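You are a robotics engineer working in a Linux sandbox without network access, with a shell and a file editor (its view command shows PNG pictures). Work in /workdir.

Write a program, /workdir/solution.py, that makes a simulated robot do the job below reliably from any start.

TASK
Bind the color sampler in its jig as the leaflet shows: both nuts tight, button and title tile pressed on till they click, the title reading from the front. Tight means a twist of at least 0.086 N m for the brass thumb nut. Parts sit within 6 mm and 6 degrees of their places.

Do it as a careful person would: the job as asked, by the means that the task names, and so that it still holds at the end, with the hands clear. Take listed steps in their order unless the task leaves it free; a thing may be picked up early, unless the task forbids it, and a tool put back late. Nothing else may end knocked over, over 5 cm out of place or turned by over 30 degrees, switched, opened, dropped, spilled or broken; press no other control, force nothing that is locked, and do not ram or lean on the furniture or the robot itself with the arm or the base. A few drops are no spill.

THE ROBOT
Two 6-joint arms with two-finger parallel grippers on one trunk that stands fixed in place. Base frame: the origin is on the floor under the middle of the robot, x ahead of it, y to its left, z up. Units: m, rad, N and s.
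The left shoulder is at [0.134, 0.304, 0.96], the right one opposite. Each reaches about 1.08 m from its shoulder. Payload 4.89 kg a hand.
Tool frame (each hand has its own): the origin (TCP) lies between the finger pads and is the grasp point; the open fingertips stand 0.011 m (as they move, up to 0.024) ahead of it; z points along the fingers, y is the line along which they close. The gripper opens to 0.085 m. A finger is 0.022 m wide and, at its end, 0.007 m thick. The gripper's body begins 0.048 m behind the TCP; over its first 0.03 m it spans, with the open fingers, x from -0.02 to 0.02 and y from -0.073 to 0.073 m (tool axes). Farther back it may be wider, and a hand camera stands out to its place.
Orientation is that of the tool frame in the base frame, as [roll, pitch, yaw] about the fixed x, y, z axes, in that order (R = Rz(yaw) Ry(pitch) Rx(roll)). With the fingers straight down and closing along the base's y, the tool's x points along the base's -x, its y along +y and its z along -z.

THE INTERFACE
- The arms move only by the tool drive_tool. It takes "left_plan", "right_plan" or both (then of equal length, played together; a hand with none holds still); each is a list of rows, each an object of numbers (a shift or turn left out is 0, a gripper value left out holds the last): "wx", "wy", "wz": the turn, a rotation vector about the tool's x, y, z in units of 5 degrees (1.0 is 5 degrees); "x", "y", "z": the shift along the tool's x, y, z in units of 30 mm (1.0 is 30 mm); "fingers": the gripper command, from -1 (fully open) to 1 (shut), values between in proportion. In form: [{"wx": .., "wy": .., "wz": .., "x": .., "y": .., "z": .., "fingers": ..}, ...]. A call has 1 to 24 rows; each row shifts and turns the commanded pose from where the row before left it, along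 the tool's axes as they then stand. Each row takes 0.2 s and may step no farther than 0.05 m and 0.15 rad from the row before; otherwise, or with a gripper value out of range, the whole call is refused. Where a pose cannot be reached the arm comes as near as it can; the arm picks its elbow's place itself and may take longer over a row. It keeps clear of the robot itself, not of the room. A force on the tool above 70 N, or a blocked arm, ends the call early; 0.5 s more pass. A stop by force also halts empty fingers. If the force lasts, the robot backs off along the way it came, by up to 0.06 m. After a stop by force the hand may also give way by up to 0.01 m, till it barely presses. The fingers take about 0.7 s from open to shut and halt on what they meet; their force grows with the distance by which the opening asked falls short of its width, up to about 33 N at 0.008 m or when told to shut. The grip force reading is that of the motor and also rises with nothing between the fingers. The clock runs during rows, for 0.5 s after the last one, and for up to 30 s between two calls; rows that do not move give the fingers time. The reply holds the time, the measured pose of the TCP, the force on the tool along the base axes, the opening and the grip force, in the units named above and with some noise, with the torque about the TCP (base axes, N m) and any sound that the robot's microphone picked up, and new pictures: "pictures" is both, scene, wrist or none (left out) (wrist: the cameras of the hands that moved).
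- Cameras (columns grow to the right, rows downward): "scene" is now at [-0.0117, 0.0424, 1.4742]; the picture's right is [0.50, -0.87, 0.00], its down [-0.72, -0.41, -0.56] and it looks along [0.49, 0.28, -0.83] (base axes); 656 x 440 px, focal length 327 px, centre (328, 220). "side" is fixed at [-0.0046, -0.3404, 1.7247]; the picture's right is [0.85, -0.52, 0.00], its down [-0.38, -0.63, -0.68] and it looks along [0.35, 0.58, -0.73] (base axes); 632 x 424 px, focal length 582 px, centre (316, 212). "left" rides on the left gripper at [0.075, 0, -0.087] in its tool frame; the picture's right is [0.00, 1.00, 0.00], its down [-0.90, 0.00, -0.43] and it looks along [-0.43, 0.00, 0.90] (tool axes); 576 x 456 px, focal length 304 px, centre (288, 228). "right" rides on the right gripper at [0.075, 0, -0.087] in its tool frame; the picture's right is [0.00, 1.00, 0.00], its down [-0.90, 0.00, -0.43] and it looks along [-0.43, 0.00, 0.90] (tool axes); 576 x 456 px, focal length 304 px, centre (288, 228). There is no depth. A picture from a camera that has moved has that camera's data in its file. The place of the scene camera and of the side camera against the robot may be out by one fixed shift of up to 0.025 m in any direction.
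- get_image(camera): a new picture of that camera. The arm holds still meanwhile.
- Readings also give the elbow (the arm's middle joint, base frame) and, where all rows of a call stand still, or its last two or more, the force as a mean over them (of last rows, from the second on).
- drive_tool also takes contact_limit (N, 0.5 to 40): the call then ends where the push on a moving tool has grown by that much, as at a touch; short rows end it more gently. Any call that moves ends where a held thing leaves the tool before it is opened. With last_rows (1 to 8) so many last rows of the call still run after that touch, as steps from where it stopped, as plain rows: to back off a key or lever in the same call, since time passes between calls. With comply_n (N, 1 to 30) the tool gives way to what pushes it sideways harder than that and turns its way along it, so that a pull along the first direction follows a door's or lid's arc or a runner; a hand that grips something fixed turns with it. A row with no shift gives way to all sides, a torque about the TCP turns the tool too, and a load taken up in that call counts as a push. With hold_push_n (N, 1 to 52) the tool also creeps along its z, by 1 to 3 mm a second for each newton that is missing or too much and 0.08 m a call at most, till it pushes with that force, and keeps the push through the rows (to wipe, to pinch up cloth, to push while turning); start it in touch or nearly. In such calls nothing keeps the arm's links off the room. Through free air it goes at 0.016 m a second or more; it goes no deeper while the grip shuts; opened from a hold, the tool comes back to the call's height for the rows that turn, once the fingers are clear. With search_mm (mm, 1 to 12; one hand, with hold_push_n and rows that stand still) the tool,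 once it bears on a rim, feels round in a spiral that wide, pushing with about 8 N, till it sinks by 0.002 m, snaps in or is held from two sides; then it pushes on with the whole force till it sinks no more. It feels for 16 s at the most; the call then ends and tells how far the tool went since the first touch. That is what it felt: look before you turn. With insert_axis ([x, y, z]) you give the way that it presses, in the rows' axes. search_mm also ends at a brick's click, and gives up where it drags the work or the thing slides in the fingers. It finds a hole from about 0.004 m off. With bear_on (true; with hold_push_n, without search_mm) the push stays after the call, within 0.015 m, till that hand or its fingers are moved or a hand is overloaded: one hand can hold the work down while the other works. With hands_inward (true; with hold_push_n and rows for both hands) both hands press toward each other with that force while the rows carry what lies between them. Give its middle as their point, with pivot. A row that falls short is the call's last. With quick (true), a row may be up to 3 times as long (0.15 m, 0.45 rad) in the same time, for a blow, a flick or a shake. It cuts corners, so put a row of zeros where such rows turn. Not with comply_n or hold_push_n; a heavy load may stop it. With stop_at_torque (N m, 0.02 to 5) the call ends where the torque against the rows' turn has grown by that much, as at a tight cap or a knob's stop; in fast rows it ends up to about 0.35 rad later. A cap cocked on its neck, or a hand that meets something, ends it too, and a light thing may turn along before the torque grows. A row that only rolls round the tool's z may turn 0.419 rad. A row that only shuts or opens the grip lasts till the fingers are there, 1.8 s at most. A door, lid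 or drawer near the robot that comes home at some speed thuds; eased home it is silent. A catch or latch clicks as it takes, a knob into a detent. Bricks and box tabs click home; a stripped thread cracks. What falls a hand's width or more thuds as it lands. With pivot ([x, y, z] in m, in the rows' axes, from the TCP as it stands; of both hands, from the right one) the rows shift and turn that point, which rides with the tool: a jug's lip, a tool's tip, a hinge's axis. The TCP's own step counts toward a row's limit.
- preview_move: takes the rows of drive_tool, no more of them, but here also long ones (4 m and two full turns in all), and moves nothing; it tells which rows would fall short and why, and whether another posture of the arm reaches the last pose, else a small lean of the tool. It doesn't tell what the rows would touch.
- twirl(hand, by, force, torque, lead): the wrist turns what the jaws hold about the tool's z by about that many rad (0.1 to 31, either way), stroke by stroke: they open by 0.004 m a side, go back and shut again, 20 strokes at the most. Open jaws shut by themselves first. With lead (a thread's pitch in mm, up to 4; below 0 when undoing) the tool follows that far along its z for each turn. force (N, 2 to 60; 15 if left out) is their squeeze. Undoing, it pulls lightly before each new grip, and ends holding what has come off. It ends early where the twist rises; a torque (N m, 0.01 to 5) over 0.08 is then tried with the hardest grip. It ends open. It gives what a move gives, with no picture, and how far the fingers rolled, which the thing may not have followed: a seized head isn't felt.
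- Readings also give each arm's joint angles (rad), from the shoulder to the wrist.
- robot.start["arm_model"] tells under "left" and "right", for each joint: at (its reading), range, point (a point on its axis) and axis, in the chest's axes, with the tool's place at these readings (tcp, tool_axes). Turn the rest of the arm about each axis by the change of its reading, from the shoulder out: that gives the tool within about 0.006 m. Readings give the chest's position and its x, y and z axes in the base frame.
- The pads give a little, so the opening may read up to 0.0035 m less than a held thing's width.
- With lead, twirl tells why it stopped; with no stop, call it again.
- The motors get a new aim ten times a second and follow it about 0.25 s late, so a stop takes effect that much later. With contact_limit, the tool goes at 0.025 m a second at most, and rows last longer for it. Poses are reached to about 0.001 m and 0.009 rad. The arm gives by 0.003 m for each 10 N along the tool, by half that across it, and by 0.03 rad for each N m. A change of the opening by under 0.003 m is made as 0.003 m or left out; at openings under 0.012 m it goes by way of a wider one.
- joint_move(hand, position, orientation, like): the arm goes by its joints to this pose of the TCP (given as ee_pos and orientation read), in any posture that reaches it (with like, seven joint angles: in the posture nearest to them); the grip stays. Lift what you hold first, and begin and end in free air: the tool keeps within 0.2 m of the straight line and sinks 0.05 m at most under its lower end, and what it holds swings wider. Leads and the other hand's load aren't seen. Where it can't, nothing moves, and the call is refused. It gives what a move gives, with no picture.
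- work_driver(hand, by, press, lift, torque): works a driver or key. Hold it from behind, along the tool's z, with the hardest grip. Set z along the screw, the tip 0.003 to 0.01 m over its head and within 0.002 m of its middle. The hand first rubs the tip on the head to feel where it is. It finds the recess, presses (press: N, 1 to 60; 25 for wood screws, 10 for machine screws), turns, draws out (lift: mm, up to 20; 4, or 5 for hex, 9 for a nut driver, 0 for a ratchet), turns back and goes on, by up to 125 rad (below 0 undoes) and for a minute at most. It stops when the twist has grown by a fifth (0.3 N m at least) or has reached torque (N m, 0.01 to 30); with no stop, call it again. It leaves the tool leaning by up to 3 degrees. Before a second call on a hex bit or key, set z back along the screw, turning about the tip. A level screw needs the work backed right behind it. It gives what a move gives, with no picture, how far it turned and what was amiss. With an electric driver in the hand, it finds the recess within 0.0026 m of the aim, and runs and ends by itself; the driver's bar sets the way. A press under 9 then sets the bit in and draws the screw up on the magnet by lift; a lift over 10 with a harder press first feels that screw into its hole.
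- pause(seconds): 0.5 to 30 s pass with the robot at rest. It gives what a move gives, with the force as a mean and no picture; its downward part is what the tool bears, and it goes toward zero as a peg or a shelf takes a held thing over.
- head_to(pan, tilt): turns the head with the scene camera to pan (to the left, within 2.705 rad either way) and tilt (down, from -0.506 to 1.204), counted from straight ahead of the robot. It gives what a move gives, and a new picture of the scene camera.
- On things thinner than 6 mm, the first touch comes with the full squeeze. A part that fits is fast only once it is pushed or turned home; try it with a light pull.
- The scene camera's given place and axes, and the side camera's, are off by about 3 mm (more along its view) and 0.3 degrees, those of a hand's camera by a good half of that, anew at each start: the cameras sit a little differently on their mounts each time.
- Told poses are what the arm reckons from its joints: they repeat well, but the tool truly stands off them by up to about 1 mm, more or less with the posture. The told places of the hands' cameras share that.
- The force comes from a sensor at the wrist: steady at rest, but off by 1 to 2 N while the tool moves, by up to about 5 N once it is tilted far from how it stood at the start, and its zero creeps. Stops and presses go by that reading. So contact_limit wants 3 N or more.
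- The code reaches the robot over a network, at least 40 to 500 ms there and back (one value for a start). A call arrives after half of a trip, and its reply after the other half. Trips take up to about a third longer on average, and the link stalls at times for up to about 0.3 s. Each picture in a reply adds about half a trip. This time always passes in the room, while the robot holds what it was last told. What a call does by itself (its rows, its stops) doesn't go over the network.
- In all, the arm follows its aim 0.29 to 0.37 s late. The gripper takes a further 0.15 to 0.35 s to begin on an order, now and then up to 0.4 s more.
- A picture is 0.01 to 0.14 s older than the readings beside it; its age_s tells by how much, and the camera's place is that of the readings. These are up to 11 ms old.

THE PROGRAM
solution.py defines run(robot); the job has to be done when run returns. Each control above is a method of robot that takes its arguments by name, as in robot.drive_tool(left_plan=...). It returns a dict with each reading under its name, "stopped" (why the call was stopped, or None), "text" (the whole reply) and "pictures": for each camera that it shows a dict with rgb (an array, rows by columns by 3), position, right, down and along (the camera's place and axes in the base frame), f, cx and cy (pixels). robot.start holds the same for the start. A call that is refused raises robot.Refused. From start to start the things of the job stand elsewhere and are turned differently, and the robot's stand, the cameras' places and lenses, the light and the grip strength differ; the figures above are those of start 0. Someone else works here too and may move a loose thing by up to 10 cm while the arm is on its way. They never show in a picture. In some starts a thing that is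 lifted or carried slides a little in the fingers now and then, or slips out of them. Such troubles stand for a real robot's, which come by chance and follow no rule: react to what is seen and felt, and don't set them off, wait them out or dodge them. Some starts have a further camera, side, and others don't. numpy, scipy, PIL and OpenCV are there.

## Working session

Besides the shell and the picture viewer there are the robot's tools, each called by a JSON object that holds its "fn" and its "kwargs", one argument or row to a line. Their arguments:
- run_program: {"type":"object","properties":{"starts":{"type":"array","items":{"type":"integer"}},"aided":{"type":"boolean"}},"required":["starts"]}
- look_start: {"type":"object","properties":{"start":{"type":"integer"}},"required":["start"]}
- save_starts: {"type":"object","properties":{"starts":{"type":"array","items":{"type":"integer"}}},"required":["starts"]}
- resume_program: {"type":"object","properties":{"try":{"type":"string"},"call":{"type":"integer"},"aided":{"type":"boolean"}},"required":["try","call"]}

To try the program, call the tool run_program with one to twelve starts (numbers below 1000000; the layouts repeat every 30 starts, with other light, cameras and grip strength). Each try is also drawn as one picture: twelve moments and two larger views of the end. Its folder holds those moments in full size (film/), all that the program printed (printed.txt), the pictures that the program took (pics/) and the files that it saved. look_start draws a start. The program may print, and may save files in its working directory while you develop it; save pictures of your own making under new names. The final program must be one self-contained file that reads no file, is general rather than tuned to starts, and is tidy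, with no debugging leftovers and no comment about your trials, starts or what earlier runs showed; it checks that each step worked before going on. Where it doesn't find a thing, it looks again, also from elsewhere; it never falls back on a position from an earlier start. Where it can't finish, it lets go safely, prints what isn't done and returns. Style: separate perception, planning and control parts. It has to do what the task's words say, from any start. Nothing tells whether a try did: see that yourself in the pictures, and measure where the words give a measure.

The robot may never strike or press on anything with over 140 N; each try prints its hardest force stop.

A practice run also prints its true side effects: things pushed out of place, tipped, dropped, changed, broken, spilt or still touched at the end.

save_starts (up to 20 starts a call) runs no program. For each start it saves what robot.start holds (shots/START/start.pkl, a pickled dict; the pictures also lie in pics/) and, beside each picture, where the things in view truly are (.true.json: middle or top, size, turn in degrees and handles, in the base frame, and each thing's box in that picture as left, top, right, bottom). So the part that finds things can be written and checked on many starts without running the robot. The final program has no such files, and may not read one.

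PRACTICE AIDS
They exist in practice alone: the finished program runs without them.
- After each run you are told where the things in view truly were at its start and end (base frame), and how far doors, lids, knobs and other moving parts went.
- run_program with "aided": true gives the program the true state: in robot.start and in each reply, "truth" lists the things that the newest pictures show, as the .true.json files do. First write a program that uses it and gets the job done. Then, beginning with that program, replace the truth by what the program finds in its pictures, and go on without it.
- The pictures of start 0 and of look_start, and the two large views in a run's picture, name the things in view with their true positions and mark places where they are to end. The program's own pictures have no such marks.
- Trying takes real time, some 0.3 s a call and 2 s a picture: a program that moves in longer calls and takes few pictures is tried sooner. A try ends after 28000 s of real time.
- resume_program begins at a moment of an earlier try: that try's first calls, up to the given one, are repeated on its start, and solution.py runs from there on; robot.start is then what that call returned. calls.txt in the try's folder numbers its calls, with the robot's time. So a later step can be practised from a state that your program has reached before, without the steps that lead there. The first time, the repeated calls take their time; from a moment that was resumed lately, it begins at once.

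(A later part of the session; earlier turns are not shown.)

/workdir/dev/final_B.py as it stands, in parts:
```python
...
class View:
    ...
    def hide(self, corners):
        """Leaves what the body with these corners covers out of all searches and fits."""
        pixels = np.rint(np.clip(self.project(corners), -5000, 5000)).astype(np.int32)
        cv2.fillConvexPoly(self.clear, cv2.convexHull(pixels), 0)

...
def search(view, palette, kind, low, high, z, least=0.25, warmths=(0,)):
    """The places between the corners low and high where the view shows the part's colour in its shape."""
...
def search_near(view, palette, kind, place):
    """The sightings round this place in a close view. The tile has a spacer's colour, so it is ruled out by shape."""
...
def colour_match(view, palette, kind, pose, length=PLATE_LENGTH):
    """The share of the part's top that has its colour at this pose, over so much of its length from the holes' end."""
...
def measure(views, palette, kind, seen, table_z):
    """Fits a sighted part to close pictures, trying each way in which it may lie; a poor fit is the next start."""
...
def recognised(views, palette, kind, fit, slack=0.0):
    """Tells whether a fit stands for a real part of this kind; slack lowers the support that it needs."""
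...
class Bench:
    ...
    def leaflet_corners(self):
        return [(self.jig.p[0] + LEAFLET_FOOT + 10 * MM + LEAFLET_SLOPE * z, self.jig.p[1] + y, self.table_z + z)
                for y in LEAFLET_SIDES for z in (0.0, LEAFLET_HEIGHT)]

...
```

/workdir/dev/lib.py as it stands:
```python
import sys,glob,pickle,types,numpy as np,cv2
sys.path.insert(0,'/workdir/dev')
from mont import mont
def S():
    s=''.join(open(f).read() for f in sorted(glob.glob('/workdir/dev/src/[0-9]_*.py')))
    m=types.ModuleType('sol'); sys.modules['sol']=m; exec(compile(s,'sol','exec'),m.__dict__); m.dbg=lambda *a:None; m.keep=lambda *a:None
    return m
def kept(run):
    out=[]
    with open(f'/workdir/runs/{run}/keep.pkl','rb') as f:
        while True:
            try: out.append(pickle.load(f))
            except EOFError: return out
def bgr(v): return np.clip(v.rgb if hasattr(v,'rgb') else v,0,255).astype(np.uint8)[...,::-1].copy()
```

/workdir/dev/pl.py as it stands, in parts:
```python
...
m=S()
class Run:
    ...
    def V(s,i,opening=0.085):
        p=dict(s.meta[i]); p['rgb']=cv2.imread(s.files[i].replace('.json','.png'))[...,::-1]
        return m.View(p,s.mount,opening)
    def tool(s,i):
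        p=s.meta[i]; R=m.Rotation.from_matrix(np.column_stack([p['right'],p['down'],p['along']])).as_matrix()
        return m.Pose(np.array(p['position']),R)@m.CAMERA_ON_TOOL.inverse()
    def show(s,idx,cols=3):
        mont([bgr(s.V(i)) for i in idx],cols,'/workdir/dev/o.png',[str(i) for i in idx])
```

View /workdir/dev/o.png

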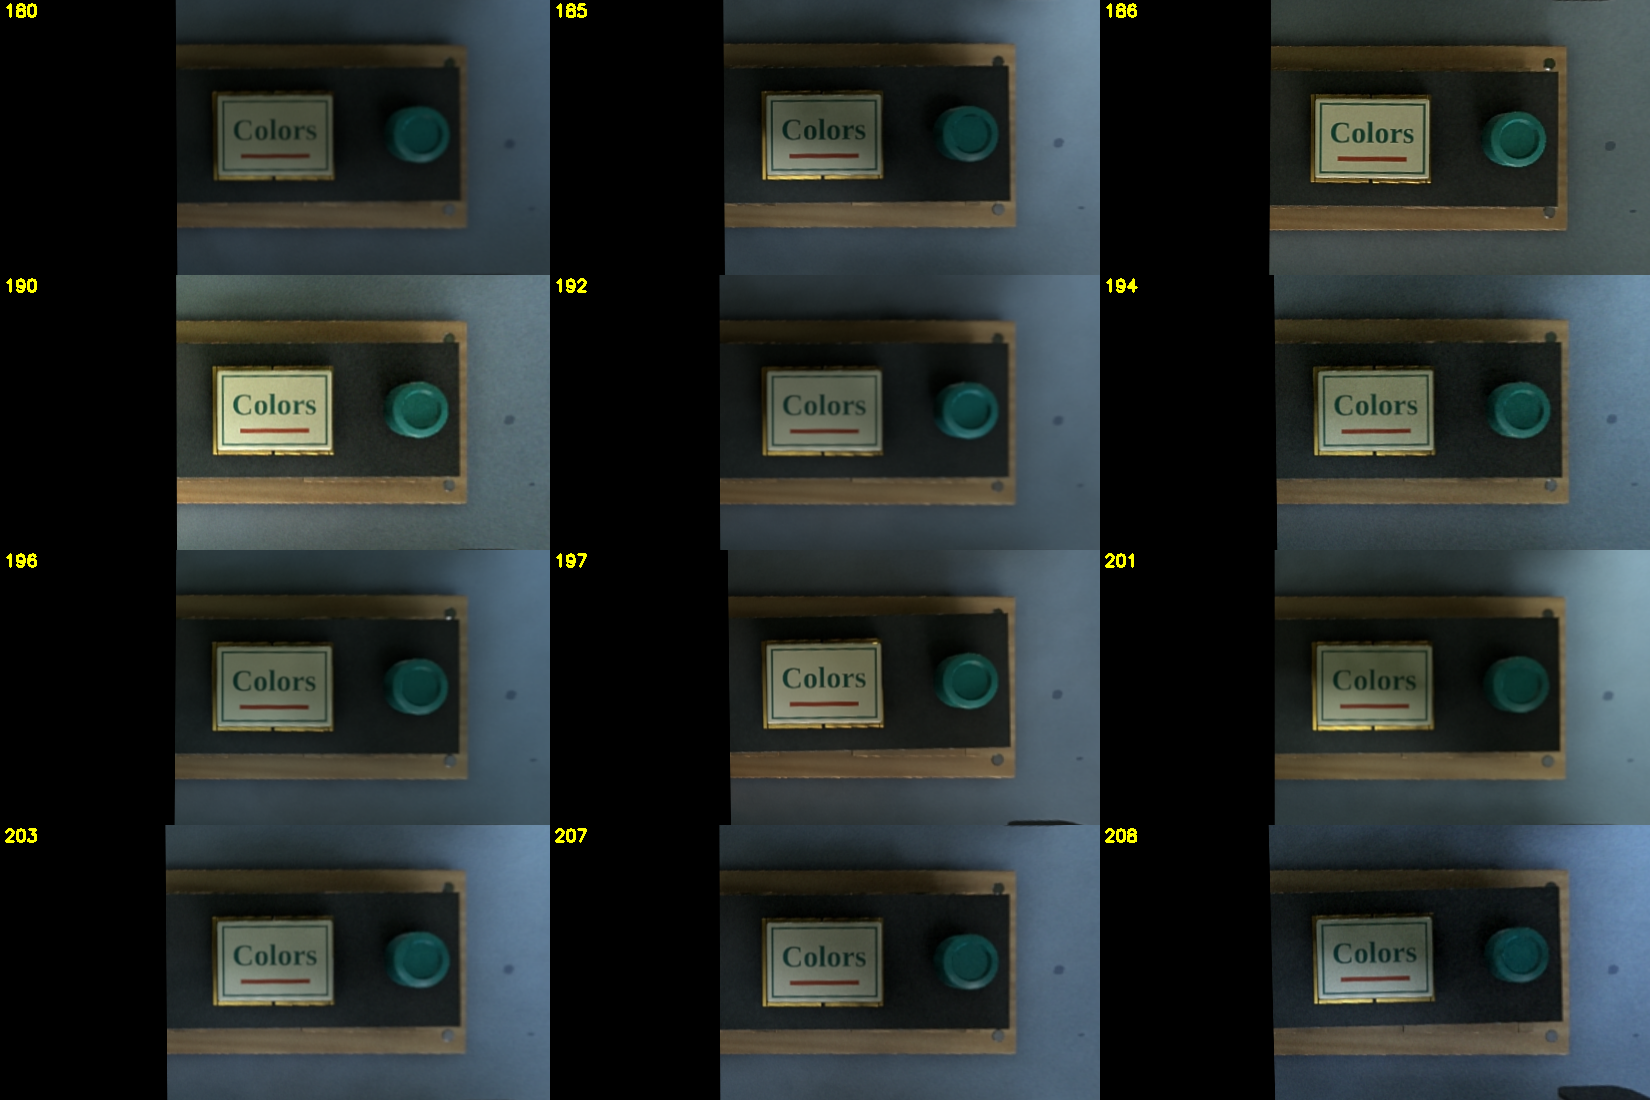

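{"fn": "run_program", "kwargs": {
  "starts": [181,182,184,187,189,199,200,202,204,205,206,209]
}}

```text
start 181: the program ran to its end; ended at 1294 s after 513 calls; force stops 0; side effects: none; picture: runs/036_start181/film.png
truly, at the start (base frame, m): blue painted leaf middle [0.458, 0.6, 0.757], turned -93.0 degrees; cream spacer strip middle [0.361, 0.438, 0.755], turned -86.0 degrees; green painted leaf middle [0.351, 0.039, 0.757], turned -94.0 degrees; cream spacer strip middle [0.361, 0.36, 0.755], turned -91.0 degrees; yellow painted leaf middle [0.356, 0.593, 0.757], turned -94.0 degrees; cream spacer strip middle [0.359, 0.316, 0.755], turned -88.0 degrees; orange painted leaf middle [0.451, 0.033, 0.757], turned -96.0 degrees; cream spacer strip middle [0.358, 0.26, 0.755], turned -94.0 degrees; red painted leaf middle [0.545, 0.6, 0.757], turned -90.0 degrees; cream spacer strip middle [0.357, 0.194, 0.755], turned -89.0 degrees; black front cover middle [0.545, 0.03, 0.758], turned -90.0 degrees; brass thumb nut middle [0.505, 0.433, 0.745], turned -86.0 degrees; brass thumb nut middle [0.422, 0.415, 0.745], turned -63.0 degrees; title tile middle [0.43, 0.156, 0.744], turned -84.0 degrees; teal button middle [0.424, 0.229, 0.745], turned -123.0 degrees; black sample album middle [0.535, -0.373, 1.088], turned -90.0 degrees
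truly, at the end (base frame, m): blue painted leaf middle [0.491, 0.315, 0.756], turned -90.0 degrees; cream spacer strip middle [0.491, 0.382, 0.775], turned -89.0 degrees; green painted leaf middle [0.491, 0.315, 0.762], turned -90.0 degrees; cream spacer strip middle [0.49, 0.382, 0.757], turned -90.0 degrees; yellow painted leaf middle [0.491, 0.315, 0.768], turned -90.0 degrees; cream spacer strip middle [0.491, 0.383, 0.763], turned -90.0 degrees; orange painted leaf middle [0.491, 0.314, 0.774], turned -90.0 degrees; cream spacer strip middle [0.49, 0.382, 0.769], turned -90.0 degrees; red painted leaf middle [0.491, 0.315, 0.78], turned -89.0 degrees; cream spacer strip middle [0.49, 0.382, 0.781], turned -89.0 degrees; black front cover middle [0.491, 0.315, 0.787], turned -90.0 degrees; brass thumb nut middle [0.509, 0.383, 0.792], turned -106.0 degrees; brass thumb nut middle [0.471, 0.383, 0.792], turned -173.0 degrees; title tile middle [0.491, 0.315, 0.791], turned -90.0 degrees; teal button middle [0.491, 0.257, 0.792], turned 148.0 degrees; black sample album middle [0.535, -0.373, 1.088], turned -90.0 degrees
The sampler is bound.

start 182: the program ran to its end; ended at 1415 s after 566 calls; force stops 0; side effects: none; picture: runs/036_start182/film.png
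truly, at the start (base frame, m): blue painted leaf middle [0.46, 0.607, 0.757], turned -91.0 degrees; cream spacer strip middle [0.36, 0.425, 0.755], turned -90.0 degrees; green painted leaf middle [0.348, 0.023, 0.757], turned -91.0 degrees; cream spacer strip middle [0.364, 0.379, 0.755], turned -84.0 degrees; yellow painted leaf middle [0.34, 0.6, 0.757], turned -89.0 degrees; cream spacer strip middle [0.362, 0.326, 0.755], turned -83.0 degrees; orange painted leaf middle [0.462, 0.027, 0.757], turned -90.0 degrees; cream spacer strip middle [0.362, 0.253, 0.755], turned -91.0 degrees; red painted leaf middle [0.545, 0.6, 0.757], turned -90.0 degrees; cream spacer strip middle [0.36, 0.205, 0.755], turned -90.0 degrees; black front cover middle [0.545, 0.03, 0.758], turned -90.0 degrees; brass thumb nut middle [0.494, 0.481, 0.745], turned -101.0 degrees; brass thumb nut middle [0.547, 0.456, 0.745], turned -149.0 degrees; title tile middle [0.472, 0.152, 0.744], turned -101.0 degrees; teal button middle [0.426, 0.276, 0.745], turned -71.0 degrees; black sample album middle [0.535, -0.373, 1.088], turned -90.0 degrees
truly, at the end (base frame, m): blue painted leaf middle [0.49, 0.315, 0.756], turned -90.0 degrees; cream spacer strip middle [0.49, 0.382, 0.775], turned -90.0 degrees; green painted leaf middle [0.49, 0.314, 0.762], turned -90.0 degrees; cream spacer strip middle [0.49, 0.382, 0.763], turned -90.0 degrees; yellow painted leaf middle [0.491, 0.315, 0.768], turned -90.0 degrees; cream spacer strip middle [0.49, 0.383, 0.757], turned -90.0 degrees; orange painted leaf middle [0.49, 0.314, 0.774], turned -90.0 degrees; cream spacer strip middle [0.49, 0.382, 0.769], turned -90.0 degrees; red painted leaf middle [0.49, 0.314, 0.78], turned -90.0 degrees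; cream spacer strip middle [0.49, 0.382, 0.781], turned -90.0 degrees; black front cover middle [0.49, 0.315, 0.787], turned -90.0 degrees; brass thumb nut middle [0.471, 0.383, 0.792], turned -143.0 degrees; brass thumb nut middle [0.509, 0.383, 0.792], turned 165.0 degrees; title tile middle [0.49, 0.315, 0.791], turned -89.0 degrees; teal button middle [0.491, 0.257, 0.792], turned -161.0 degrees; black sample album middle [0.535, -0.373, 1.088], turned -90.0 degrees
The sampler is bound.

start 184: the program ran to its end; ended at 1367 s after 533 calls; force stops 0; side effects: none; picture: runs/036_start184/film.png
truly, at the start (base frame, m): blue painted leaf middle [0.446, 0.602, 0.757], turned -83.0 degrees; cream spacer strip middle [0.36, 0.425, 0.755], turned -90.0 degrees; green painted leaf middle [0.363, 0.014, 0.757], turned -99.0 degrees; cream spacer strip middle [0.366, 0.378, 0.755], turned -90.0 degrees; yellow painted leaf middle [0.35, 0.613, 0.757], turned -97.0 degrees; cream spacer strip middle [0.358, 0.311, 0.755], turned -84.0 degrees; orange painted leaf middle [0.461, 0.018, 0.757], turned -90.0 degrees; cream spacer strip middle [0.355, 0.247, 0.755], turned -92.0 degrees; red painted leaf middle [0.545, 0.6, 0.757], turned -90.0 degrees; cream spacer strip middle [0.361, 0.195, 0.755], turned -80.0 degrees; black front cover middle [0.545, 0.03, 0.758], turned -90.0 degrees; brass thumb nut middle [0.414, 0.466, 0.745], turned -119.0 degrees; brass thumb nut middle [0.55, 0.45, 0.745], turned -129.0 degrees; title tile middle [0.436, 0.163, 0.744], turned -59.0 degrees; teal button middle [0.558, 0.16, 0.745], turned -91.0 degrees; black sample album middle [0.535, -0.373, 1.088], turned -90.0 degrees
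truly, at the end (base frame, m): blue painted leaf middle [0.491, 0.314, 0.756], turned -90.0 degrees; cream spacer strip middle [0.49, 0.382, 0.775], turned -90.0 degrees; green painted leaf middle [0.49, 0.315, 0.762], turned -90.0 degrees; cream spacer strip middle [0.49, 0.382, 0.757], turned -90.0 degrees; yellow painted leaf middle [0.49, 0.314, 0.768], turned -90.0 degrees; cream spacer strip middle [0.491, 0.382, 0.763], turned -90.0 degrees; orange painted leaf middle [0.491, 0.314, 0.774], turned -90.0 degrees; cream spacer strip middle [0.49, 0.382, 0.769], turned -90.0 degrees; red painted leaf middle [0.491, 0.314, 0.78], turned -90.0 degrees; cream spacer strip middle [0.49, 0.382, 0.781], turned -90.0 degrees; black front cover middle [0.491, 0.314, 0.787], turned -90.0 degrees; brass thumb nut middle [0.471, 0.383, 0.792], turned -139.0 degrees; brass thumb nut middle [0.509, 0.383, 0.792], turned -155.0 degrees; title tile middle [0.491, 0.314, 0.791], turned -90.0 degrees; teal button middle [0.491, 0.256, 0.792], turned -91.0 degrees; black sample album middle [0.535, -0.373, 1.088], turned -90.0 degrees
The sampler is bound.

start 187: the program ran to its end; ended at 1388 s after 548 calls; force stops 0; side effects: none; picture: runs/036_start187/film.png
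truly, at the start (base frame, m): blue painted leaf middle [0.483, 0.608, 0.757], turned -84.0 degrees; cream spacer strip middle [0.36, 0.425, 0.755], turned -90.0 degrees; green painted leaf middle [0.362, 0.015, 0.757], turned -78.0 degrees; cream spacer strip middle [0.36, 0.37, 0.755], turned -90.0 degrees; yellow painted leaf middle [0.341, 0.584, 0.757], turned -94.0 degrees; cream spacer strip middle [0.354, 0.323, 0.755], turned -87.0 degrees; orange painted leaf middle [0.465, 0.018, 0.757], turned -87.0 degrees; cream spacer strip middle [0.355, 0.257, 0.755], turned -89.0 degrees; red painted leaf middle [0.625, 0.589, 0.743], turned -96.0 degrees; cream spacer strip middle [0.36, 0.205, 0.755], turned -90.0 degrees; black front cover middle [0.545, 0.03, 0.758], turned -90.0 degrees; brass thumb nut middle [0.422, 0.484, 0.745], turned -17.0 degrees; brass thumb nut middle [0.548, 0.373, 0.745], turned -116.0 degrees; title tile middle [0.456, 0.163, 0.744], turned 1.0 degrees; teal button middle [0.529, 0.186, 0.745], turned -113.0 degrees; green sample album middle [0.539, -0.329, 1.122], turned -90.0 degrees
truly, at the end (base frame, m): blue painted leaf middle [0.49, 0.315, 0.756], turned -90.0 degrees; cream spacer strip middle [0.49, 0.382, 0.775], turned -89.0 degrees; green painted leaf middle [0.49, 0.314, 0.762], turned -90.0 degrees; cream spacer strip middle [0.49, 0.383, 0.757], turned -90.0 degrees; yellow painted leaf middle [0.49, 0.315, 0.768], turned -90.0 degrees; cream spacer strip middle [0.49, 0.383, 0.769], turned -90.0 degrees; orange painted leaf middle [0.491, 0.314, 0.774], turned -90.0 degrees; cream spacer strip middle [0.49, 0.383, 0.763], turned -90.0 degrees; red painted leaf middle [0.491, 0.315, 0.78], turned -90.0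 degrees; cream spacer strip middle [0.49, 0.382, 0.781], turned -90.0 degrees; black front cover middle [0.49, 0.315, 0.787], turned -90.0 degrees; brass thumb nut middle [0.509, 0.383, 0.792], turned -53.0 degrees; brass thumb nut middle [0.471, 0.383, 0.792], turned 129.0 degrees; title tile middle [0.49, 0.315, 0.791], turned -90.0 degrees; teal button middle [0.49, 0.257, 0.792], turned -113.0 degrees; green sample album middle [0.539, -0.329, 1.122], turned -90.0 degrees
The sampler is bound.

start 189: the program ran to its end; ended at 1510 s after 541 calls; force stops 0; side effects: none; picture: runs/036_start189/film.png
truly, at the start (base frame, m): blue painted leaf middle [0.446, 0.661, 0.757], turned -88.0 degrees; cream spacer strip middle [0.362, 0.478, 0.755], turned -96.0 degrees; green painted leaf middle [0.342, 0.07, 0.757], turned -98.0 degrees; cream spacer strip middle [0.36, 0.42, 0.755], turned -90.0 degrees; yellow painted leaf middle [0.361, 0.663, 0.757], turned -88.0 degrees; cream spacer strip middle [0.361, 0.354, 0.755], turned -96.0 degrees; orange painted leaf middle [0.465, 0.078, 0.757], turned -93.0 degrees; cream spacer strip middle [0.36, 0.31, 0.755], turned -90.0 degrees; red painted leaf middle [0.549, 0.664, 0.757], turned -81.0 degrees; cream spacer strip middle [0.357, 0.249, 0.755], turned -90.0 degrees; black front cover middle [0.545, 0.08, 0.758], turned -90.0 degrees; brass thumb nut middle [0.556, 0.49, 0.745], turned -54.0 degrees; brass thumb nut middle [0.426, 0.49, 0.745], turned -168.0 degrees; title tile middle [0.453, 0.223, 0.744], turned -109.0 degrees; teal button middle [0.567, 0.233, 0.745], turned -59.0 degrees; black sample album middle [0.535, -0.323, 1.088], turned -90.0 degrees
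truly, at the end (base frame, m): blue painted leaf middle [0.49, 0.364, 0.756], turned -90.0 degrees; cream spacer strip middle [0.49, 0.433, 0.775], turned -90.0 degrees; green painted leaf middle [0.49, 0.364, 0.762], turned -90.0 degrees; cream spacer strip middle [0.49, 0.432, 0.769], turned -90.0 degrees; yellow painted leaf middle [0.49, 0.364, 0.768], turned -90.0 degrees; cream spacer strip middle [0.49, 0.432, 0.757], turned -90.0 degrees; orange painted leaf middle [0.49, 0.364, 0.774], turned -90.0 degrees; cream spacer strip middle [0.49, 0.432, 0.763], turned -90.0 degrees; red painted leaf middle [0.49, 0.364, 0.78], turned -90.0 degrees; cream spacer strip middle [0.49, 0.432, 0.781], turned -90.0 degrees; black front cover middle [0.49, 0.365, 0.787], turned -90.0 degrees; brass thumb nut middle [0.509, 0.433, 0.792], turned -94.0 degrees; brass thumb nut middle [0.471, 0.433, 0.792], turned 147.0 degrees; title tile middle [0.49, 0.365, 0.791], turned -90.0 degrees; teal button middle [0.491, 0.307, 0.792], turned -119.0 degrees; black sample album middle [0.535, -0.323, 1.088], turned -90.0 degrees
The sampler is bound.

start 199: the program ran to its end; ended at 1511 s after 641 calls; force stops 0; side effects: none; picture: runs/036_start199/film.png
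truly, at the start (base frame, m): blue painted leaf middle [0.453, 0.698, 0.757], turned -89.0 degrees; cream spacer strip middle [0.36, 0.525, 0.755], turned -90.0 degrees; green painted leaf middle [0.35, 0.133, 0.757], turned -79.0 degrees; cream spacer strip middle [0.36, 0.47, 0.755], turned -90.0 degrees; yellow painted leaf middle [0.351, 0.702, 0.757], turned -93.0 degrees; cream spacer strip middle [0.358, 0.417, 0.755], turned -87.0 degrees; orange painted leaf middle [0.456, 0.122, 0.757], turned -89.0 degrees; cream spacer strip middle [0.362, 0.355, 0.755], turned -88.0 degrees; red painted leaf middle [0.545, 0.7, 0.757], turned -90.0 degrees; cream spacer strip middle [0.36, 0.305, 0.755], turned -90.0 degrees; black front cover middle [0.545, 0.13, 0.758], turned -90.0 degrees; brass thumb nut middle [0.549, 0.518, 0.745], turned -93.0 degrees; brass thumb nut middle [0.468, 0.592, 0.745], turned -85.0 degrees; title tile middle [0.443, 0.28, 0.744], turned -98.0 degrees; teal button middle [0.552, 0.289, 0.745], turned -136.0 degrees; black sample album middle [0.527, -0.153, 1.083], turned -90.0 degrees
truly, at the end (base frame, m): blue painted leaf middle [0.49, 0.416, 0.756], turned -90.0 degrees; cream spacer strip middle [0.49, 0.483, 0.781], turned -90.0 degrees; green painted leaf middle [0.49, 0.416, 0.762], turned -90.0 degrees; cream spacer strip middle [0.49, 0.483, 0.763], turned -90.0 degrees; yellow painted leaf middle [0.49, 0.415, 0.768], turned -90.0 degrees; cream spacer strip middle [0.49, 0.483, 0.769], turned -90.0 degrees; orange painted leaf middle [0.49, 0.415, 0.774], turned -90.0 degrees; cream spacer strip middle [0.49, 0.483, 0.757], turned -90.0 degrees; red painted leaf middle [0.49, 0.415, 0.78], turned -90.0 degrees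; cream spacer strip middle [0.49, 0.483, 0.775], turned -90.0 degrees; black front cover middle [0.49, 0.415, 0.787], turned -90.0 degrees; brass thumb nut middle [0.509, 0.483, 0.792], turned 139.0 degrees; brass thumb nut middle [0.471, 0.483, 0.792], turned -125.0 degrees; title tile middle [0.49, 0.415, 0.791], turned -90.0 degrees; teal button middle [0.49, 0.357, 0.792], turned -136.0 degrees; black sample album middle [0.527, -0.153, 1.083], turned -90.0 degrees
Trying to stack the front cover: no front cover was found.
Trying to stack the front cover: no front cover was found.
The sampler is bound.

start 200: the program ran to its end; ended at 1475 s after 562 calls; force stops 0; side effects: none; picture: runs/036_start200/film.png
truly, at the start (base frame, m): blue painted leaf middle [0.451, 0.627, 0.757], turned -88.0 degrees; cream spacer strip middle [0.36, 0.475, 0.755], turned -90.0 degrees; green painted leaf middle [0.354, 0.086, 0.757], turned -84.0 degrees; cream spacer strip middle [0.36, 0.42, 0.755], turned -90.0 degrees; yellow painted leaf middle [0.355, 0.633, 0.757], turned -83.0 degrees; cream spacer strip middle [0.366, 0.371, 0.755], turned -94.0 degrees; orange painted leaf middle [0.45, 0.08, 0.757], turned -92.0 degrees; cream spacer strip middle [0.355, 0.317, 0.755], turned -91.0 degrees; red painted leaf middle [0.545, 0.65, 0.757], turned -90.0 degrees; cream spacer strip middle [0.364, 0.244, 0.755], turned -81.0 degrees; black front cover middle [0.545, 0.08, 0.758], turned -90.0 degrees; brass thumb nut middle [0.307, 0.452, 0.745], turned -91.0 degrees; brass thumb nut middle [0.464, 0.499, 0.745], turned -106.0 degrees; title tile middle [0.447, 0.208, 0.744], turned -103.0 degrees; teal button middle [0.536, 0.217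, 0.745], turned -57.0 degrees; black sample album middle [0.535, -0.323, 1.088], turned -90.0 degrees
truly, at the end (base frame, m): blue painted leaf middle [0.49, 0.365, 0.756], turned -91.0 degrees; cream spacer strip middle [0.49, 0.432, 0.775], turned -90.0 degrees; green painted leaf middle [0.49, 0.365, 0.762], turned -90.0 degrees; cream spacer strip middle [0.49, 0.432, 0.757], turned -90.0 degrees; yellow painted leaf middle [0.49, 0.364, 0.768], turned -90.0 degrees; cream spacer strip middle [0.49, 0.432, 0.769], turned -90.0 degrees; orange painted leaf middle [0.49, 0.364, 0.774], turned -90.0 degrees; cream spacer strip middle [0.49, 0.433, 0.763], turned -90.0 degrees; red painted leaf middle [0.49, 0.364, 0.78], turned -90.0 degrees; cream spacer strip middle [0.49, 0.432, 0.781], turned -90.0 degrees; black front cover middle [0.491, 0.365, 0.787], turned -89.0 degrees; brass thumb nut middle [0.509, 0.433, 0.792], turned -58.0 degrees; brass thumb nut middle [0.471, 0.433, 0.792], turned -145.0 degrees; title tile middle [0.491, 0.365, 0.791], turned -90.0 degrees; teal button middle [0.491, 0.307, 0.792], turned -57.0 degrees; black sample album middle [0.535, -0.323, 1.088], turned -90.0 degrees
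The sampler is bound.

start 202: the program ran to its end; ended at 1423 s after 585 calls; force stops 0; side effects: none; picture: runs/036_start202/film.png
truly, at the start (base frame, m): blue painted leaf middle [0.459, 0.597, 0.757], turned -97.0 degrees; cream spacer strip middle [0.366, 0.426, 0.755], turned -87.0 degrees; green painted leaf middle [0.356, 0.019, 0.757], turned -93.0 degrees; cream spacer strip middle [0.356, 0.373, 0.755], turned -85.0 degrees; yellow painted leaf middle [0.364, 0.614, 0.757], turned -97.0 degrees; cream spacer strip middle [0.356, 0.321, 0.755], turned -83.0 degrees; orange painted leaf middle [0.444, 0.022, 0.757], turned -86.0 degrees; cream spacer strip middle [0.364, 0.267, 0.755], turned -89.0 degrees; red painted leaf middle [0.553, 0.601, 0.757], turned -87.0 degrees; cream spacer strip middle [0.355, 0.201, 0.755], turned -94.0 degrees; black front cover middle [0.545, 0.03, 0.758], turned -90.0 degrees; brass thumb nut middle [0.354, 0.481, 0.745], turned -45.0 degrees; brass thumb nut middle [0.423, 0.446, 0.745], turned -72.0 degrees; title tile middle [0.427, 0.178, 0.744], turned -76.0 degrees; teal button middle [0.5, 0.148, 0.745], turned -78.0 degrees; black sample album middle [0.535, -0.373, 1.088], turned -90.0 degrees
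truly, at the end (base frame, m): blue painted leaf middle [0.49, 0.315, 0.756], turned -90.0 degrees; cream spacer strip middle [0.49, 0.382, 0.775], turned -90.0 degrees; green painted leaf middle [0.49, 0.315, 0.762], turned -90.0 degrees; cream spacer strip middle [0.49, 0.382, 0.769], turned -90.0 degrees; yellow painted leaf middle [0.49, 0.314, 0.768], turned -90.0 degrees; cream spacer strip middle [0.491, 0.383, 0.763], turned -90.0 degrees; orange painted leaf middle [0.49, 0.315, 0.774], turned -90.0 degrees; cream spacer strip middle [0.49, 0.383, 0.757], turned -90.0 degrees; red painted leaf middle [0.49, 0.314, 0.78], turned -90.0 degrees; cream spacer strip middle [0.49, 0.383, 0.781], turned -90.0 degrees; black front cover middle [0.49, 0.314, 0.787], turned -90.0 degrees; brass thumb nut middle [0.509, 0.383, 0.792], turned -93.0 degrees; brass thumb nut middle [0.471, 0.383, 0.792], turned -112.0 degrees; title tile middle [0.49, 0.314, 0.791], turned -90.0 degrees; teal button middle [0.49, 0.256, 0.792], turned -79.0 degrees; black sample album middle [0.535, -0.373, 1.088], turned -90.0 degrees
Trying to press on the title tile: the title tile is no longer where it was.
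The sampler is bound.

start 204: the program ran to its end; ended at 1416 s after 589 calls; force stops 0; side effects: none; picture: runs/036_start204/film.png
truly, at the start (base frame, m): blue painted leaf middle [0.417, 0.649, 0.757], turned -86.0 degrees; cream spacer strip middle [0.36, 0.479, 0.755], turned -107.0 degrees; green painted leaf middle [0.353, 0.093, 0.757], turned -101.0 degrees; cream spacer strip middle [0.361, 0.422, 0.755], turned -81.0 degrees; yellow painted leaf middle [0.331, 0.648, 0.757], turned -93.0 degrees; cream spacer strip middle [0.362, 0.371, 0.755], turned -78.0 degrees; orange painted leaf middle [0.464, 0.066, 0.757], turned -84.0 degrees; cream spacer strip middle [0.362, 0.305, 0.755], turned -91.0 degrees; red painted leaf middle [0.558, 0.645, 0.757], turned -90.0 degrees; cream spacer strip middle [0.364, 0.246, 0.755], turned -83.0 degrees; black front cover middle [0.545, 0.08, 0.758], turned -90.0 degrees; brass thumb nut middle [0.392, 0.523, 0.745], turned -102.0 degrees; brass thumb nut middle [0.498, 0.519, 0.745], turned -82.0 degrees; title tile middle [0.447, 0.197, 0.744], turned -155.0 degrees; teal button middle [0.506, 0.214, 0.745], turned -117.0 degrees; black sample album middle [0.535, -0.323, 1.088], turned -90.0 degrees
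truly, at the end (base frame, m): blue painted leaf middle [0.49, 0.365, 0.756], turned -90.0 degrees; cream spacer strip middle [0.491, 0.433, 0.781], turned -90.0 degrees; green painted leaf middle [0.49, 0.365, 0.762], turned -90.0 degrees; cream spacer strip middle [0.49, 0.433, 0.769], turned -90.0 degrees; yellow painted leaf middle [0.49, 0.365, 0.768], turned -90.0 degrees; cream spacer strip middle [0.491, 0.433, 0.763], turned -90.0 degrees; orange painted leaf middle [0.491, 0.365, 0.774], turned -90.0 degrees; cream spacer strip middle [0.49, 0.433, 0.757], turned -90.0 degrees; red painted leaf middle [0.49, 0.365, 0.78], turned -90.0 degrees; cream spacer strip middle [0.49, 0.433, 0.775], turned -90.0 degrees; black front cover middle [0.49, 0.365, 0.787], turned -90.0 degrees; brass thumb nut middle [0.509, 0.433, 0.792], turned -146.0 degrees; brass thumb nut middle [0.471, 0.433, 0.792], turned -125.0 degrees; title tile middle [0.49, 0.365, 0.791], turned -90.0 degrees; teal button middle [0.49, 0.307, 0.792], turned -117.0 degrees; black sample album middle [0.535, -0.323, 1.088], turned -90.0 degrees
Trying to press on the title tile: the title tile is no longer where it was.
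The sampler is bound.

start 205: the program ran to its end; ended at 1319 s after 527 calls; force stops 0; side effects: none; picture: runs/036_start205/film.png
truly, at the start (base frame, m): blue painted leaf middle [0.448, 0.533, 0.757], turned -92.0 degrees; cream spacer strip middle [0.36, 0.375, 0.755], turned -90.0 degrees; green painted leaf middle [0.355, -0.001, 0.757], turned -97.0 degrees; cream spacer strip middle [0.364, 0.324, 0.755], turned -93.0 degrees; yellow painted leaf middle [0.362, 0.549, 0.757], turned -96.0 degrees; cream spacer strip middle [0.358, 0.269, 0.755], turned -85.0 degrees; orange painted leaf middle [0.44, -0.016, 0.757], turned -91.0 degrees; cream spacer strip middle [0.364, 0.224, 0.755], turned -92.0 degrees; red painted leaf middle [0.545, 0.55, 0.757], turned -90.0 degrees; cream spacer strip middle [0.362, 0.141, 0.755], turned -83.0 degrees; black front cover middle [0.545, -0.02, 0.758], turned -90.0 degrees; brass thumb nut middle [0.459, 0.386, 0.745], turned -125.0 degrees; brass thumb nut middle [0.516, 0.383, 0.745], turned -128.0 degrees; title tile middle [0.443, 0.11, 0.744], turned -70.0 degrees; teal button middle [0.531, 0.142, 0.745], turned -53.0 degrees; black sample album middle [0.535, -0.423, 1.088], turned -90.0 degrees
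truly, at the end (base frame, m): blue painted leaf middle [0.49, 0.265, 0.756], turned -90.0 degrees; cream spacer strip middle [0.49, 0.333, 0.781], turned -90.0 degrees; green painted leaf middle [0.49, 0.264, 0.762], turned -90.0 degrees; cream spacer strip middle [0.49, 0.332, 0.763], turned -90.0 degrees; yellow painted leaf middle [0.49, 0.265, 0.768], turned -90.0 degrees; cream spacer strip middle [0.49, 0.332, 0.769], turned -90.0 degrees; orange painted leaf middle [0.49, 0.264, 0.774], turned -90.0 degrees; cream spacer strip middle [0.49, 0.332, 0.757], turned -90.0 degrees; red painted leaf middle [0.49, 0.265, 0.78], turned -90.0 degrees; cream spacer strip middle [0.49, 0.333, 0.775], turned -90.0 degrees; black front cover middle [0.49, 0.265, 0.787], turned -90.0 degrees; brass thumb nut middle [0.471, 0.333, 0.792], turned -167.0 degrees; brass thumb nut middle [0.509, 0.333, 0.792], turned -170.0 degrees; title tile middle [0.49, 0.265, 0.791], turned -90.0 degrees; teal button middle [0.491, 0.207, 0.792], turned -67.0 degrees; black sample album middle [0.535, -0.423, 1.088], turned -90.0 degrees
The sampler is bound.

start 206: the program ran to its end; ended at 1323 s after 548 calls; force stops 0; side effects: none; picture: runs/036_start206/film.png
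truly, at the start (base frame, m): blue painted leaf middle [0.478, 0.611, 0.757], turned -96.0 degrees; cream spacer strip middle [0.36, 0.425, 0.755], turned -90.0 degrees; green painted leaf middle [0.343, 0.039, 0.757], turned -99.0 degrees; cream spacer strip middle [0.358, 0.365, 0.755], turned -100.0 degrees; yellow painted leaf middle [0.356, 0.583, 0.757], turned -89.0 degrees; cream spacer strip middle [0.36, 0.315, 0.755], turned -90.0 degrees; orange painted leaf middle [0.452, 0.034, 0.757], turned -86.0 degrees; cream spacer strip middle [0.362, 0.254, 0.755], turned -86.0 degrees; red painted leaf middle [0.581, 0.623, 0.757], turned -85.0 degrees; cream spacer strip middle [0.366, 0.199, 0.755], turned -89.0 degrees; black front cover middle [0.545, 0.03, 0.758], turned -90.0 degrees; brass thumb nut middle [0.417, 0.445, 0.745], turned -109.0 degrees; brass thumb nut middle [0.556, 0.503, 0.745], turned -55.0 degrees; title tile middle [0.446, 0.164, 0.744], turned -90.0 degrees; teal button middle [0.525, 0.14, 0.745], turned 76.0 degrees; black sample album middle [0.535, -0.373, 1.088], turned -90.0 degrees
truly, at the end (base frame, m): blue painted leaf middle [0.49, 0.315, 0.756], turned -90.0 degrees; cream spacer strip middle [0.49, 0.383, 0.775], turned -90.0 degrees; green painted leaf middle [0.491, 0.314, 0.762], turned -90.0 degrees; cream spacer strip middle [0.491, 0.383, 0.757], turned -90.0 degrees; yellow painted leaf middle [0.491, 0.315, 0.768], turned -90.0 degrees; cream spacer strip middle [0.49, 0.383, 0.763], turned -90.0 degrees; orange painted leaf middle [0.491, 0.314, 0.774], turned -90.0 degrees; cream spacer strip middle [0.49, 0.383, 0.769], turned -90.0 degrees; red painted leaf middle [0.491, 0.314, 0.78], turned -90.0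 degrees; cream spacer strip middle [0.49, 0.382, 0.781], turned -90.0 degrees; black front cover middle [0.491, 0.315, 0.787], turned -90.0 degrees; brass thumb nut middle [0.471, 0.383, 0.792], turned -138.0 degrees; brass thumb nut middle [0.509, 0.383, 0.792], turned -81.0 degrees; title tile middle [0.491, 0.315, 0.791], turned -90.0 degrees; teal button middle [0.491, 0.257, 0.792], turned 76.0 degrees; black sample album middle [0.535, -0.373, 1.088], turned -90.0 degrees
The sampler is bound.

start 209: the program ran to its end; ended at 1544 s after 638 calls; force stops 0; side effects: none; picture: runs/036_start209/film.png
truly, at the start (base frame, m): blue painted leaf middle [0.447, 0.583, 0.757], turned -89.0 degrees; cream spacer strip middle [0.36, 0.425, 0.755], turned -90.0 degrees; green painted leaf middle [0.338, 0.039, 0.757], turned -85.0 degrees; cream spacer strip middle [0.356, 0.365, 0.755], turned -88.0 degrees; yellow painted leaf middle [0.346, 0.619, 0.757], turned -105.0 degrees; cream spacer strip middle [0.368, 0.322, 0.755], turned -90.0 degrees; orange painted leaf middle [0.439, 0.02, 0.757], turned -99.0 degrees; cream spacer strip middle [0.362, 0.267, 0.755], turned -89.0 degrees; red painted leaf middle [0.543, 0.608, 0.757], turned -87.0 degrees; cream spacer strip middle [0.36, 0.205, 0.755], turned -90.0 degrees; black front cover middle [0.545, 0.03, 0.758], turned -90.0 degrees; brass thumb nut middle [0.556, 0.403, 0.745], turned 61.0 degrees; brass thumb nut middle [0.539, 0.497, 0.745], turned -99.0 degrees; title tile middle [0.457, 0.153, 0.744], turned -93.0 degrees; teal button middle [0.517, 0.18, 0.745], turned -62.0 degrees; black sample album middle [0.527, -0.253, 1.083], turned -90.0 degrees
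truly, at the end (base frame, m): blue painted leaf middle [0.491, 0.314, 0.756], turned -90.0 degrees; cream spacer strip middle [0.49, 0.383, 0.775], turned -90.0 degrees; green painted leaf middle [0.49, 0.315, 0.762], turned -90.0 degrees; cream spacer strip middle [0.491, 0.383, 0.769], turned -90.0 degrees; yellow painted leaf middle [0.491, 0.315, 0.768], turned -90.0 degrees; cream spacer strip middle [0.49, 0.383, 0.763], turned -90.0 degrees; orange painted leaf middle [0.49, 0.314, 0.774], turned -90.0 degrees; cream spacer strip middle [0.491, 0.383, 0.757], turned -90.0 degrees; red painted leaf middle [0.49, 0.314, 0.78], turned -90.0 degrees; cream spacer strip middle [0.49, 0.383, 0.781], turned -90.0 degrees; black front cover middle [0.491, 0.314, 0.787], turned -90.0 degrees; brass thumb nut middle [0.471, 0.383, 0.792], turned -66.0 degrees; brass thumb nut middle [0.509, 0.383, 0.792], turned -158.0 degrees; title tile middle [0.491, 0.314, 0.791], turned -90.0 degrees; teal button middle [0.491, 0.256, 0.792], turned -102.0 degrees; black sample album middle [0.527, -0.253, 1.083], turned -90.0 degrees
Trying to screw on the first nut: the nut slipped out of the fingers.
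Trying to screw on the second nut: the nut slipped out of the fingers.
Trying to press on the button: the button is no longer where it was.
The sampler is bound.
```

```bash
cd /workdir/dev; cat > ta.py <<'E'
from pl import *
r=Run('036_start199'); b=r.bench; print(r.jig)
idx=[i for i in range(len(r.meta)) if r.tool(i).p[1]<.2 and r.tool(i).p[0]>.49 and r.tool(i).p[2]<.85 and r.t[i]>500]
print([(i,r.t[i]) for i in idx])
for i in idx[:-1]:
    if i+1 not in idx or r.tool(i).p[0]<r.tool(i+1).p[0]+.02: continue
    vs=[r.V(i),r.V(i+1)]
    for v in vs: v.hide(b.leaflet_corners())
    p=r.tool(i).p*[1,1,0]+[0,0,b.racked_z]
    s=m.search_near(vs[0],r.pal,m.COVER,p)
    if not s: print(i,r.tool(i),'none'); continue
    fit=m.measure(vs,r.pal,m.COVER,s[0].pose,b.table_z)
    print(i,r.tool(i),round(s[0].score,2),fit.pose,round(fit.support,2),fit.count,round(m.colour_match(vs[0],r.pal,m.COVER,fit.pose),2),m.recognised(vs,r.pal,m.COVER,fit))
for i in range(6,len(r.meta)):
    if r.tool(i).p[2]>.95 and r.tool(i).p[1]<.3:
        v=r.V(i); v.hide(b.leaflet_corners()); print('overview',i,r.t[i],[(s.pose,round(s.score,2)) for s in m.search(v,r.pal,m.COVER,b.low,b.high,b.racked_z,.1)][:2])
r.show(idx[:6])
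E
python3 ta.py | cut -c1-230
```

```text
<[489.31 415.14 752.5 ] h89.96 lean[0. 0.]>
[(83, 623.3), (84, 625.4), (89, 648.1), (90, 650.4), (94, 671.0), (95, 673.2), (104, 707.8), (105, 710.0), (109, 730.1), (110, 732.0), (115, 754.0), (116, 755.9), (124, 789.2), (125, 791.3), (130, 813.5), (131, 815.7), (132, 825.3
83 <[542.78 130.73 836.86] h89.83 lean[-0.04  0.13]> 0.21 <[544.76 130.09 757.39] h90.01 lean[-0.24  0.04]> 0.81 612 0.23 False
89 <[543.33 130.8  836.8 ] h89.86 lean[-0.   -0.08]> 0.27 <[544.54 130.18 757.22] h90.03 lean[-0.29  0.14]> 0.83 610 0.31 False
94 <[544.06 131.97 836.83] h89.72 lean[-0.02  0.12]> 0.32 <[544.58 130.18 757.14] h89.98 lean[-0.22 -0.04]> 0.84 609 0.34 False
104 <[540.43 130.78 836.66] h89.76 lean[0.18 0.17]> 0.3 <[544.5  129.91 757.33] h90.01 lean[-0.24  0.15]> 0.83 608 0.34 False
109 <[543.3  131.42 837.22] h89.78 lean[ 0.21 -0.12]> 0.25 <[544.55 129.96 757.16] h90.00 lean[-0.35 -0.05]> 0.88 613 0.26 False
115 <[543.05 130.65 837.1 ] h89.71 lean[ 0.23 -0.08]> 0.24 <[544.38 130.03 757.22] h89.96 lean[-0.22  0.16]> 0.85 611 0.28 False
124 <[544.48 131.44 836.5 ] h89.73 lean[ 0.23 -0.16]> 0.29 <[544.55 129.92 757.2 ] h89.99 lean[-0.11  0.25]> 0.82 631 0.31 False
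130 <[540.36 130.66 836.59] h89.53 lean[0.24 0.01]> 0.31 <[544.58 130.13 757.31] h89.98 lean[-0.1   0.19]> 0.84 608 0.35 False
overview 7 41.1 [(<[543.31 131.14 757.  ] h90.00 lean[0. 0.]>, 0.53), (<[486.31 413.14 757.  ] h90.00 lean[0. 0.]>, 0.18)]
overview 87 639.2 [(<[540.31 131.14 757.  ] h90.00 lean[0. 0.]>, 0.19)]
overview 88 641.6 [(<[543.31 131.14 757.  ] h90.00 lean[0. 0.]>, 0.35)]
overview 92 659.0 [(<[543.31 131.14 757.  ] h90.00 lean[0. 0.]>, 0.44)]
overview 102 699.1 [(<[543.31 131.14 757.  ] h90.00 lean[0. 0.]>, 0.15)]
overview 103 701.6 [(<[540.31 131.14 757.  ] h90.00 lean[0. 0.]>, 0.31)]
overview 107 718.2 [(<[543.31 131.14 757.  ] h90.00 lean[0. 0.]>, 0.55)]
overview 113 745.2 [(<[540.31 131.14 757.  ] h90.00 lean[0. 0.]>, 0.17)]
overview 114 747.6 [(<[543.31 131.14 757.  ] h90.00 lean[0. 0.]>, 0.28)]
overview 122 778.9 [(<[543.31 131.14 757.  ] h90.00 lean[0. 0.]>, 0.39)]
overview 128 804.6 [(<[543.31 131.14 757.  ] h90.00 lean[0. 0.]>, 0.13)]
overview 129 807.0 [(<[540.31 131.14 757.  ] h90.00 lean[0. 0.]>, 0.31)]
```

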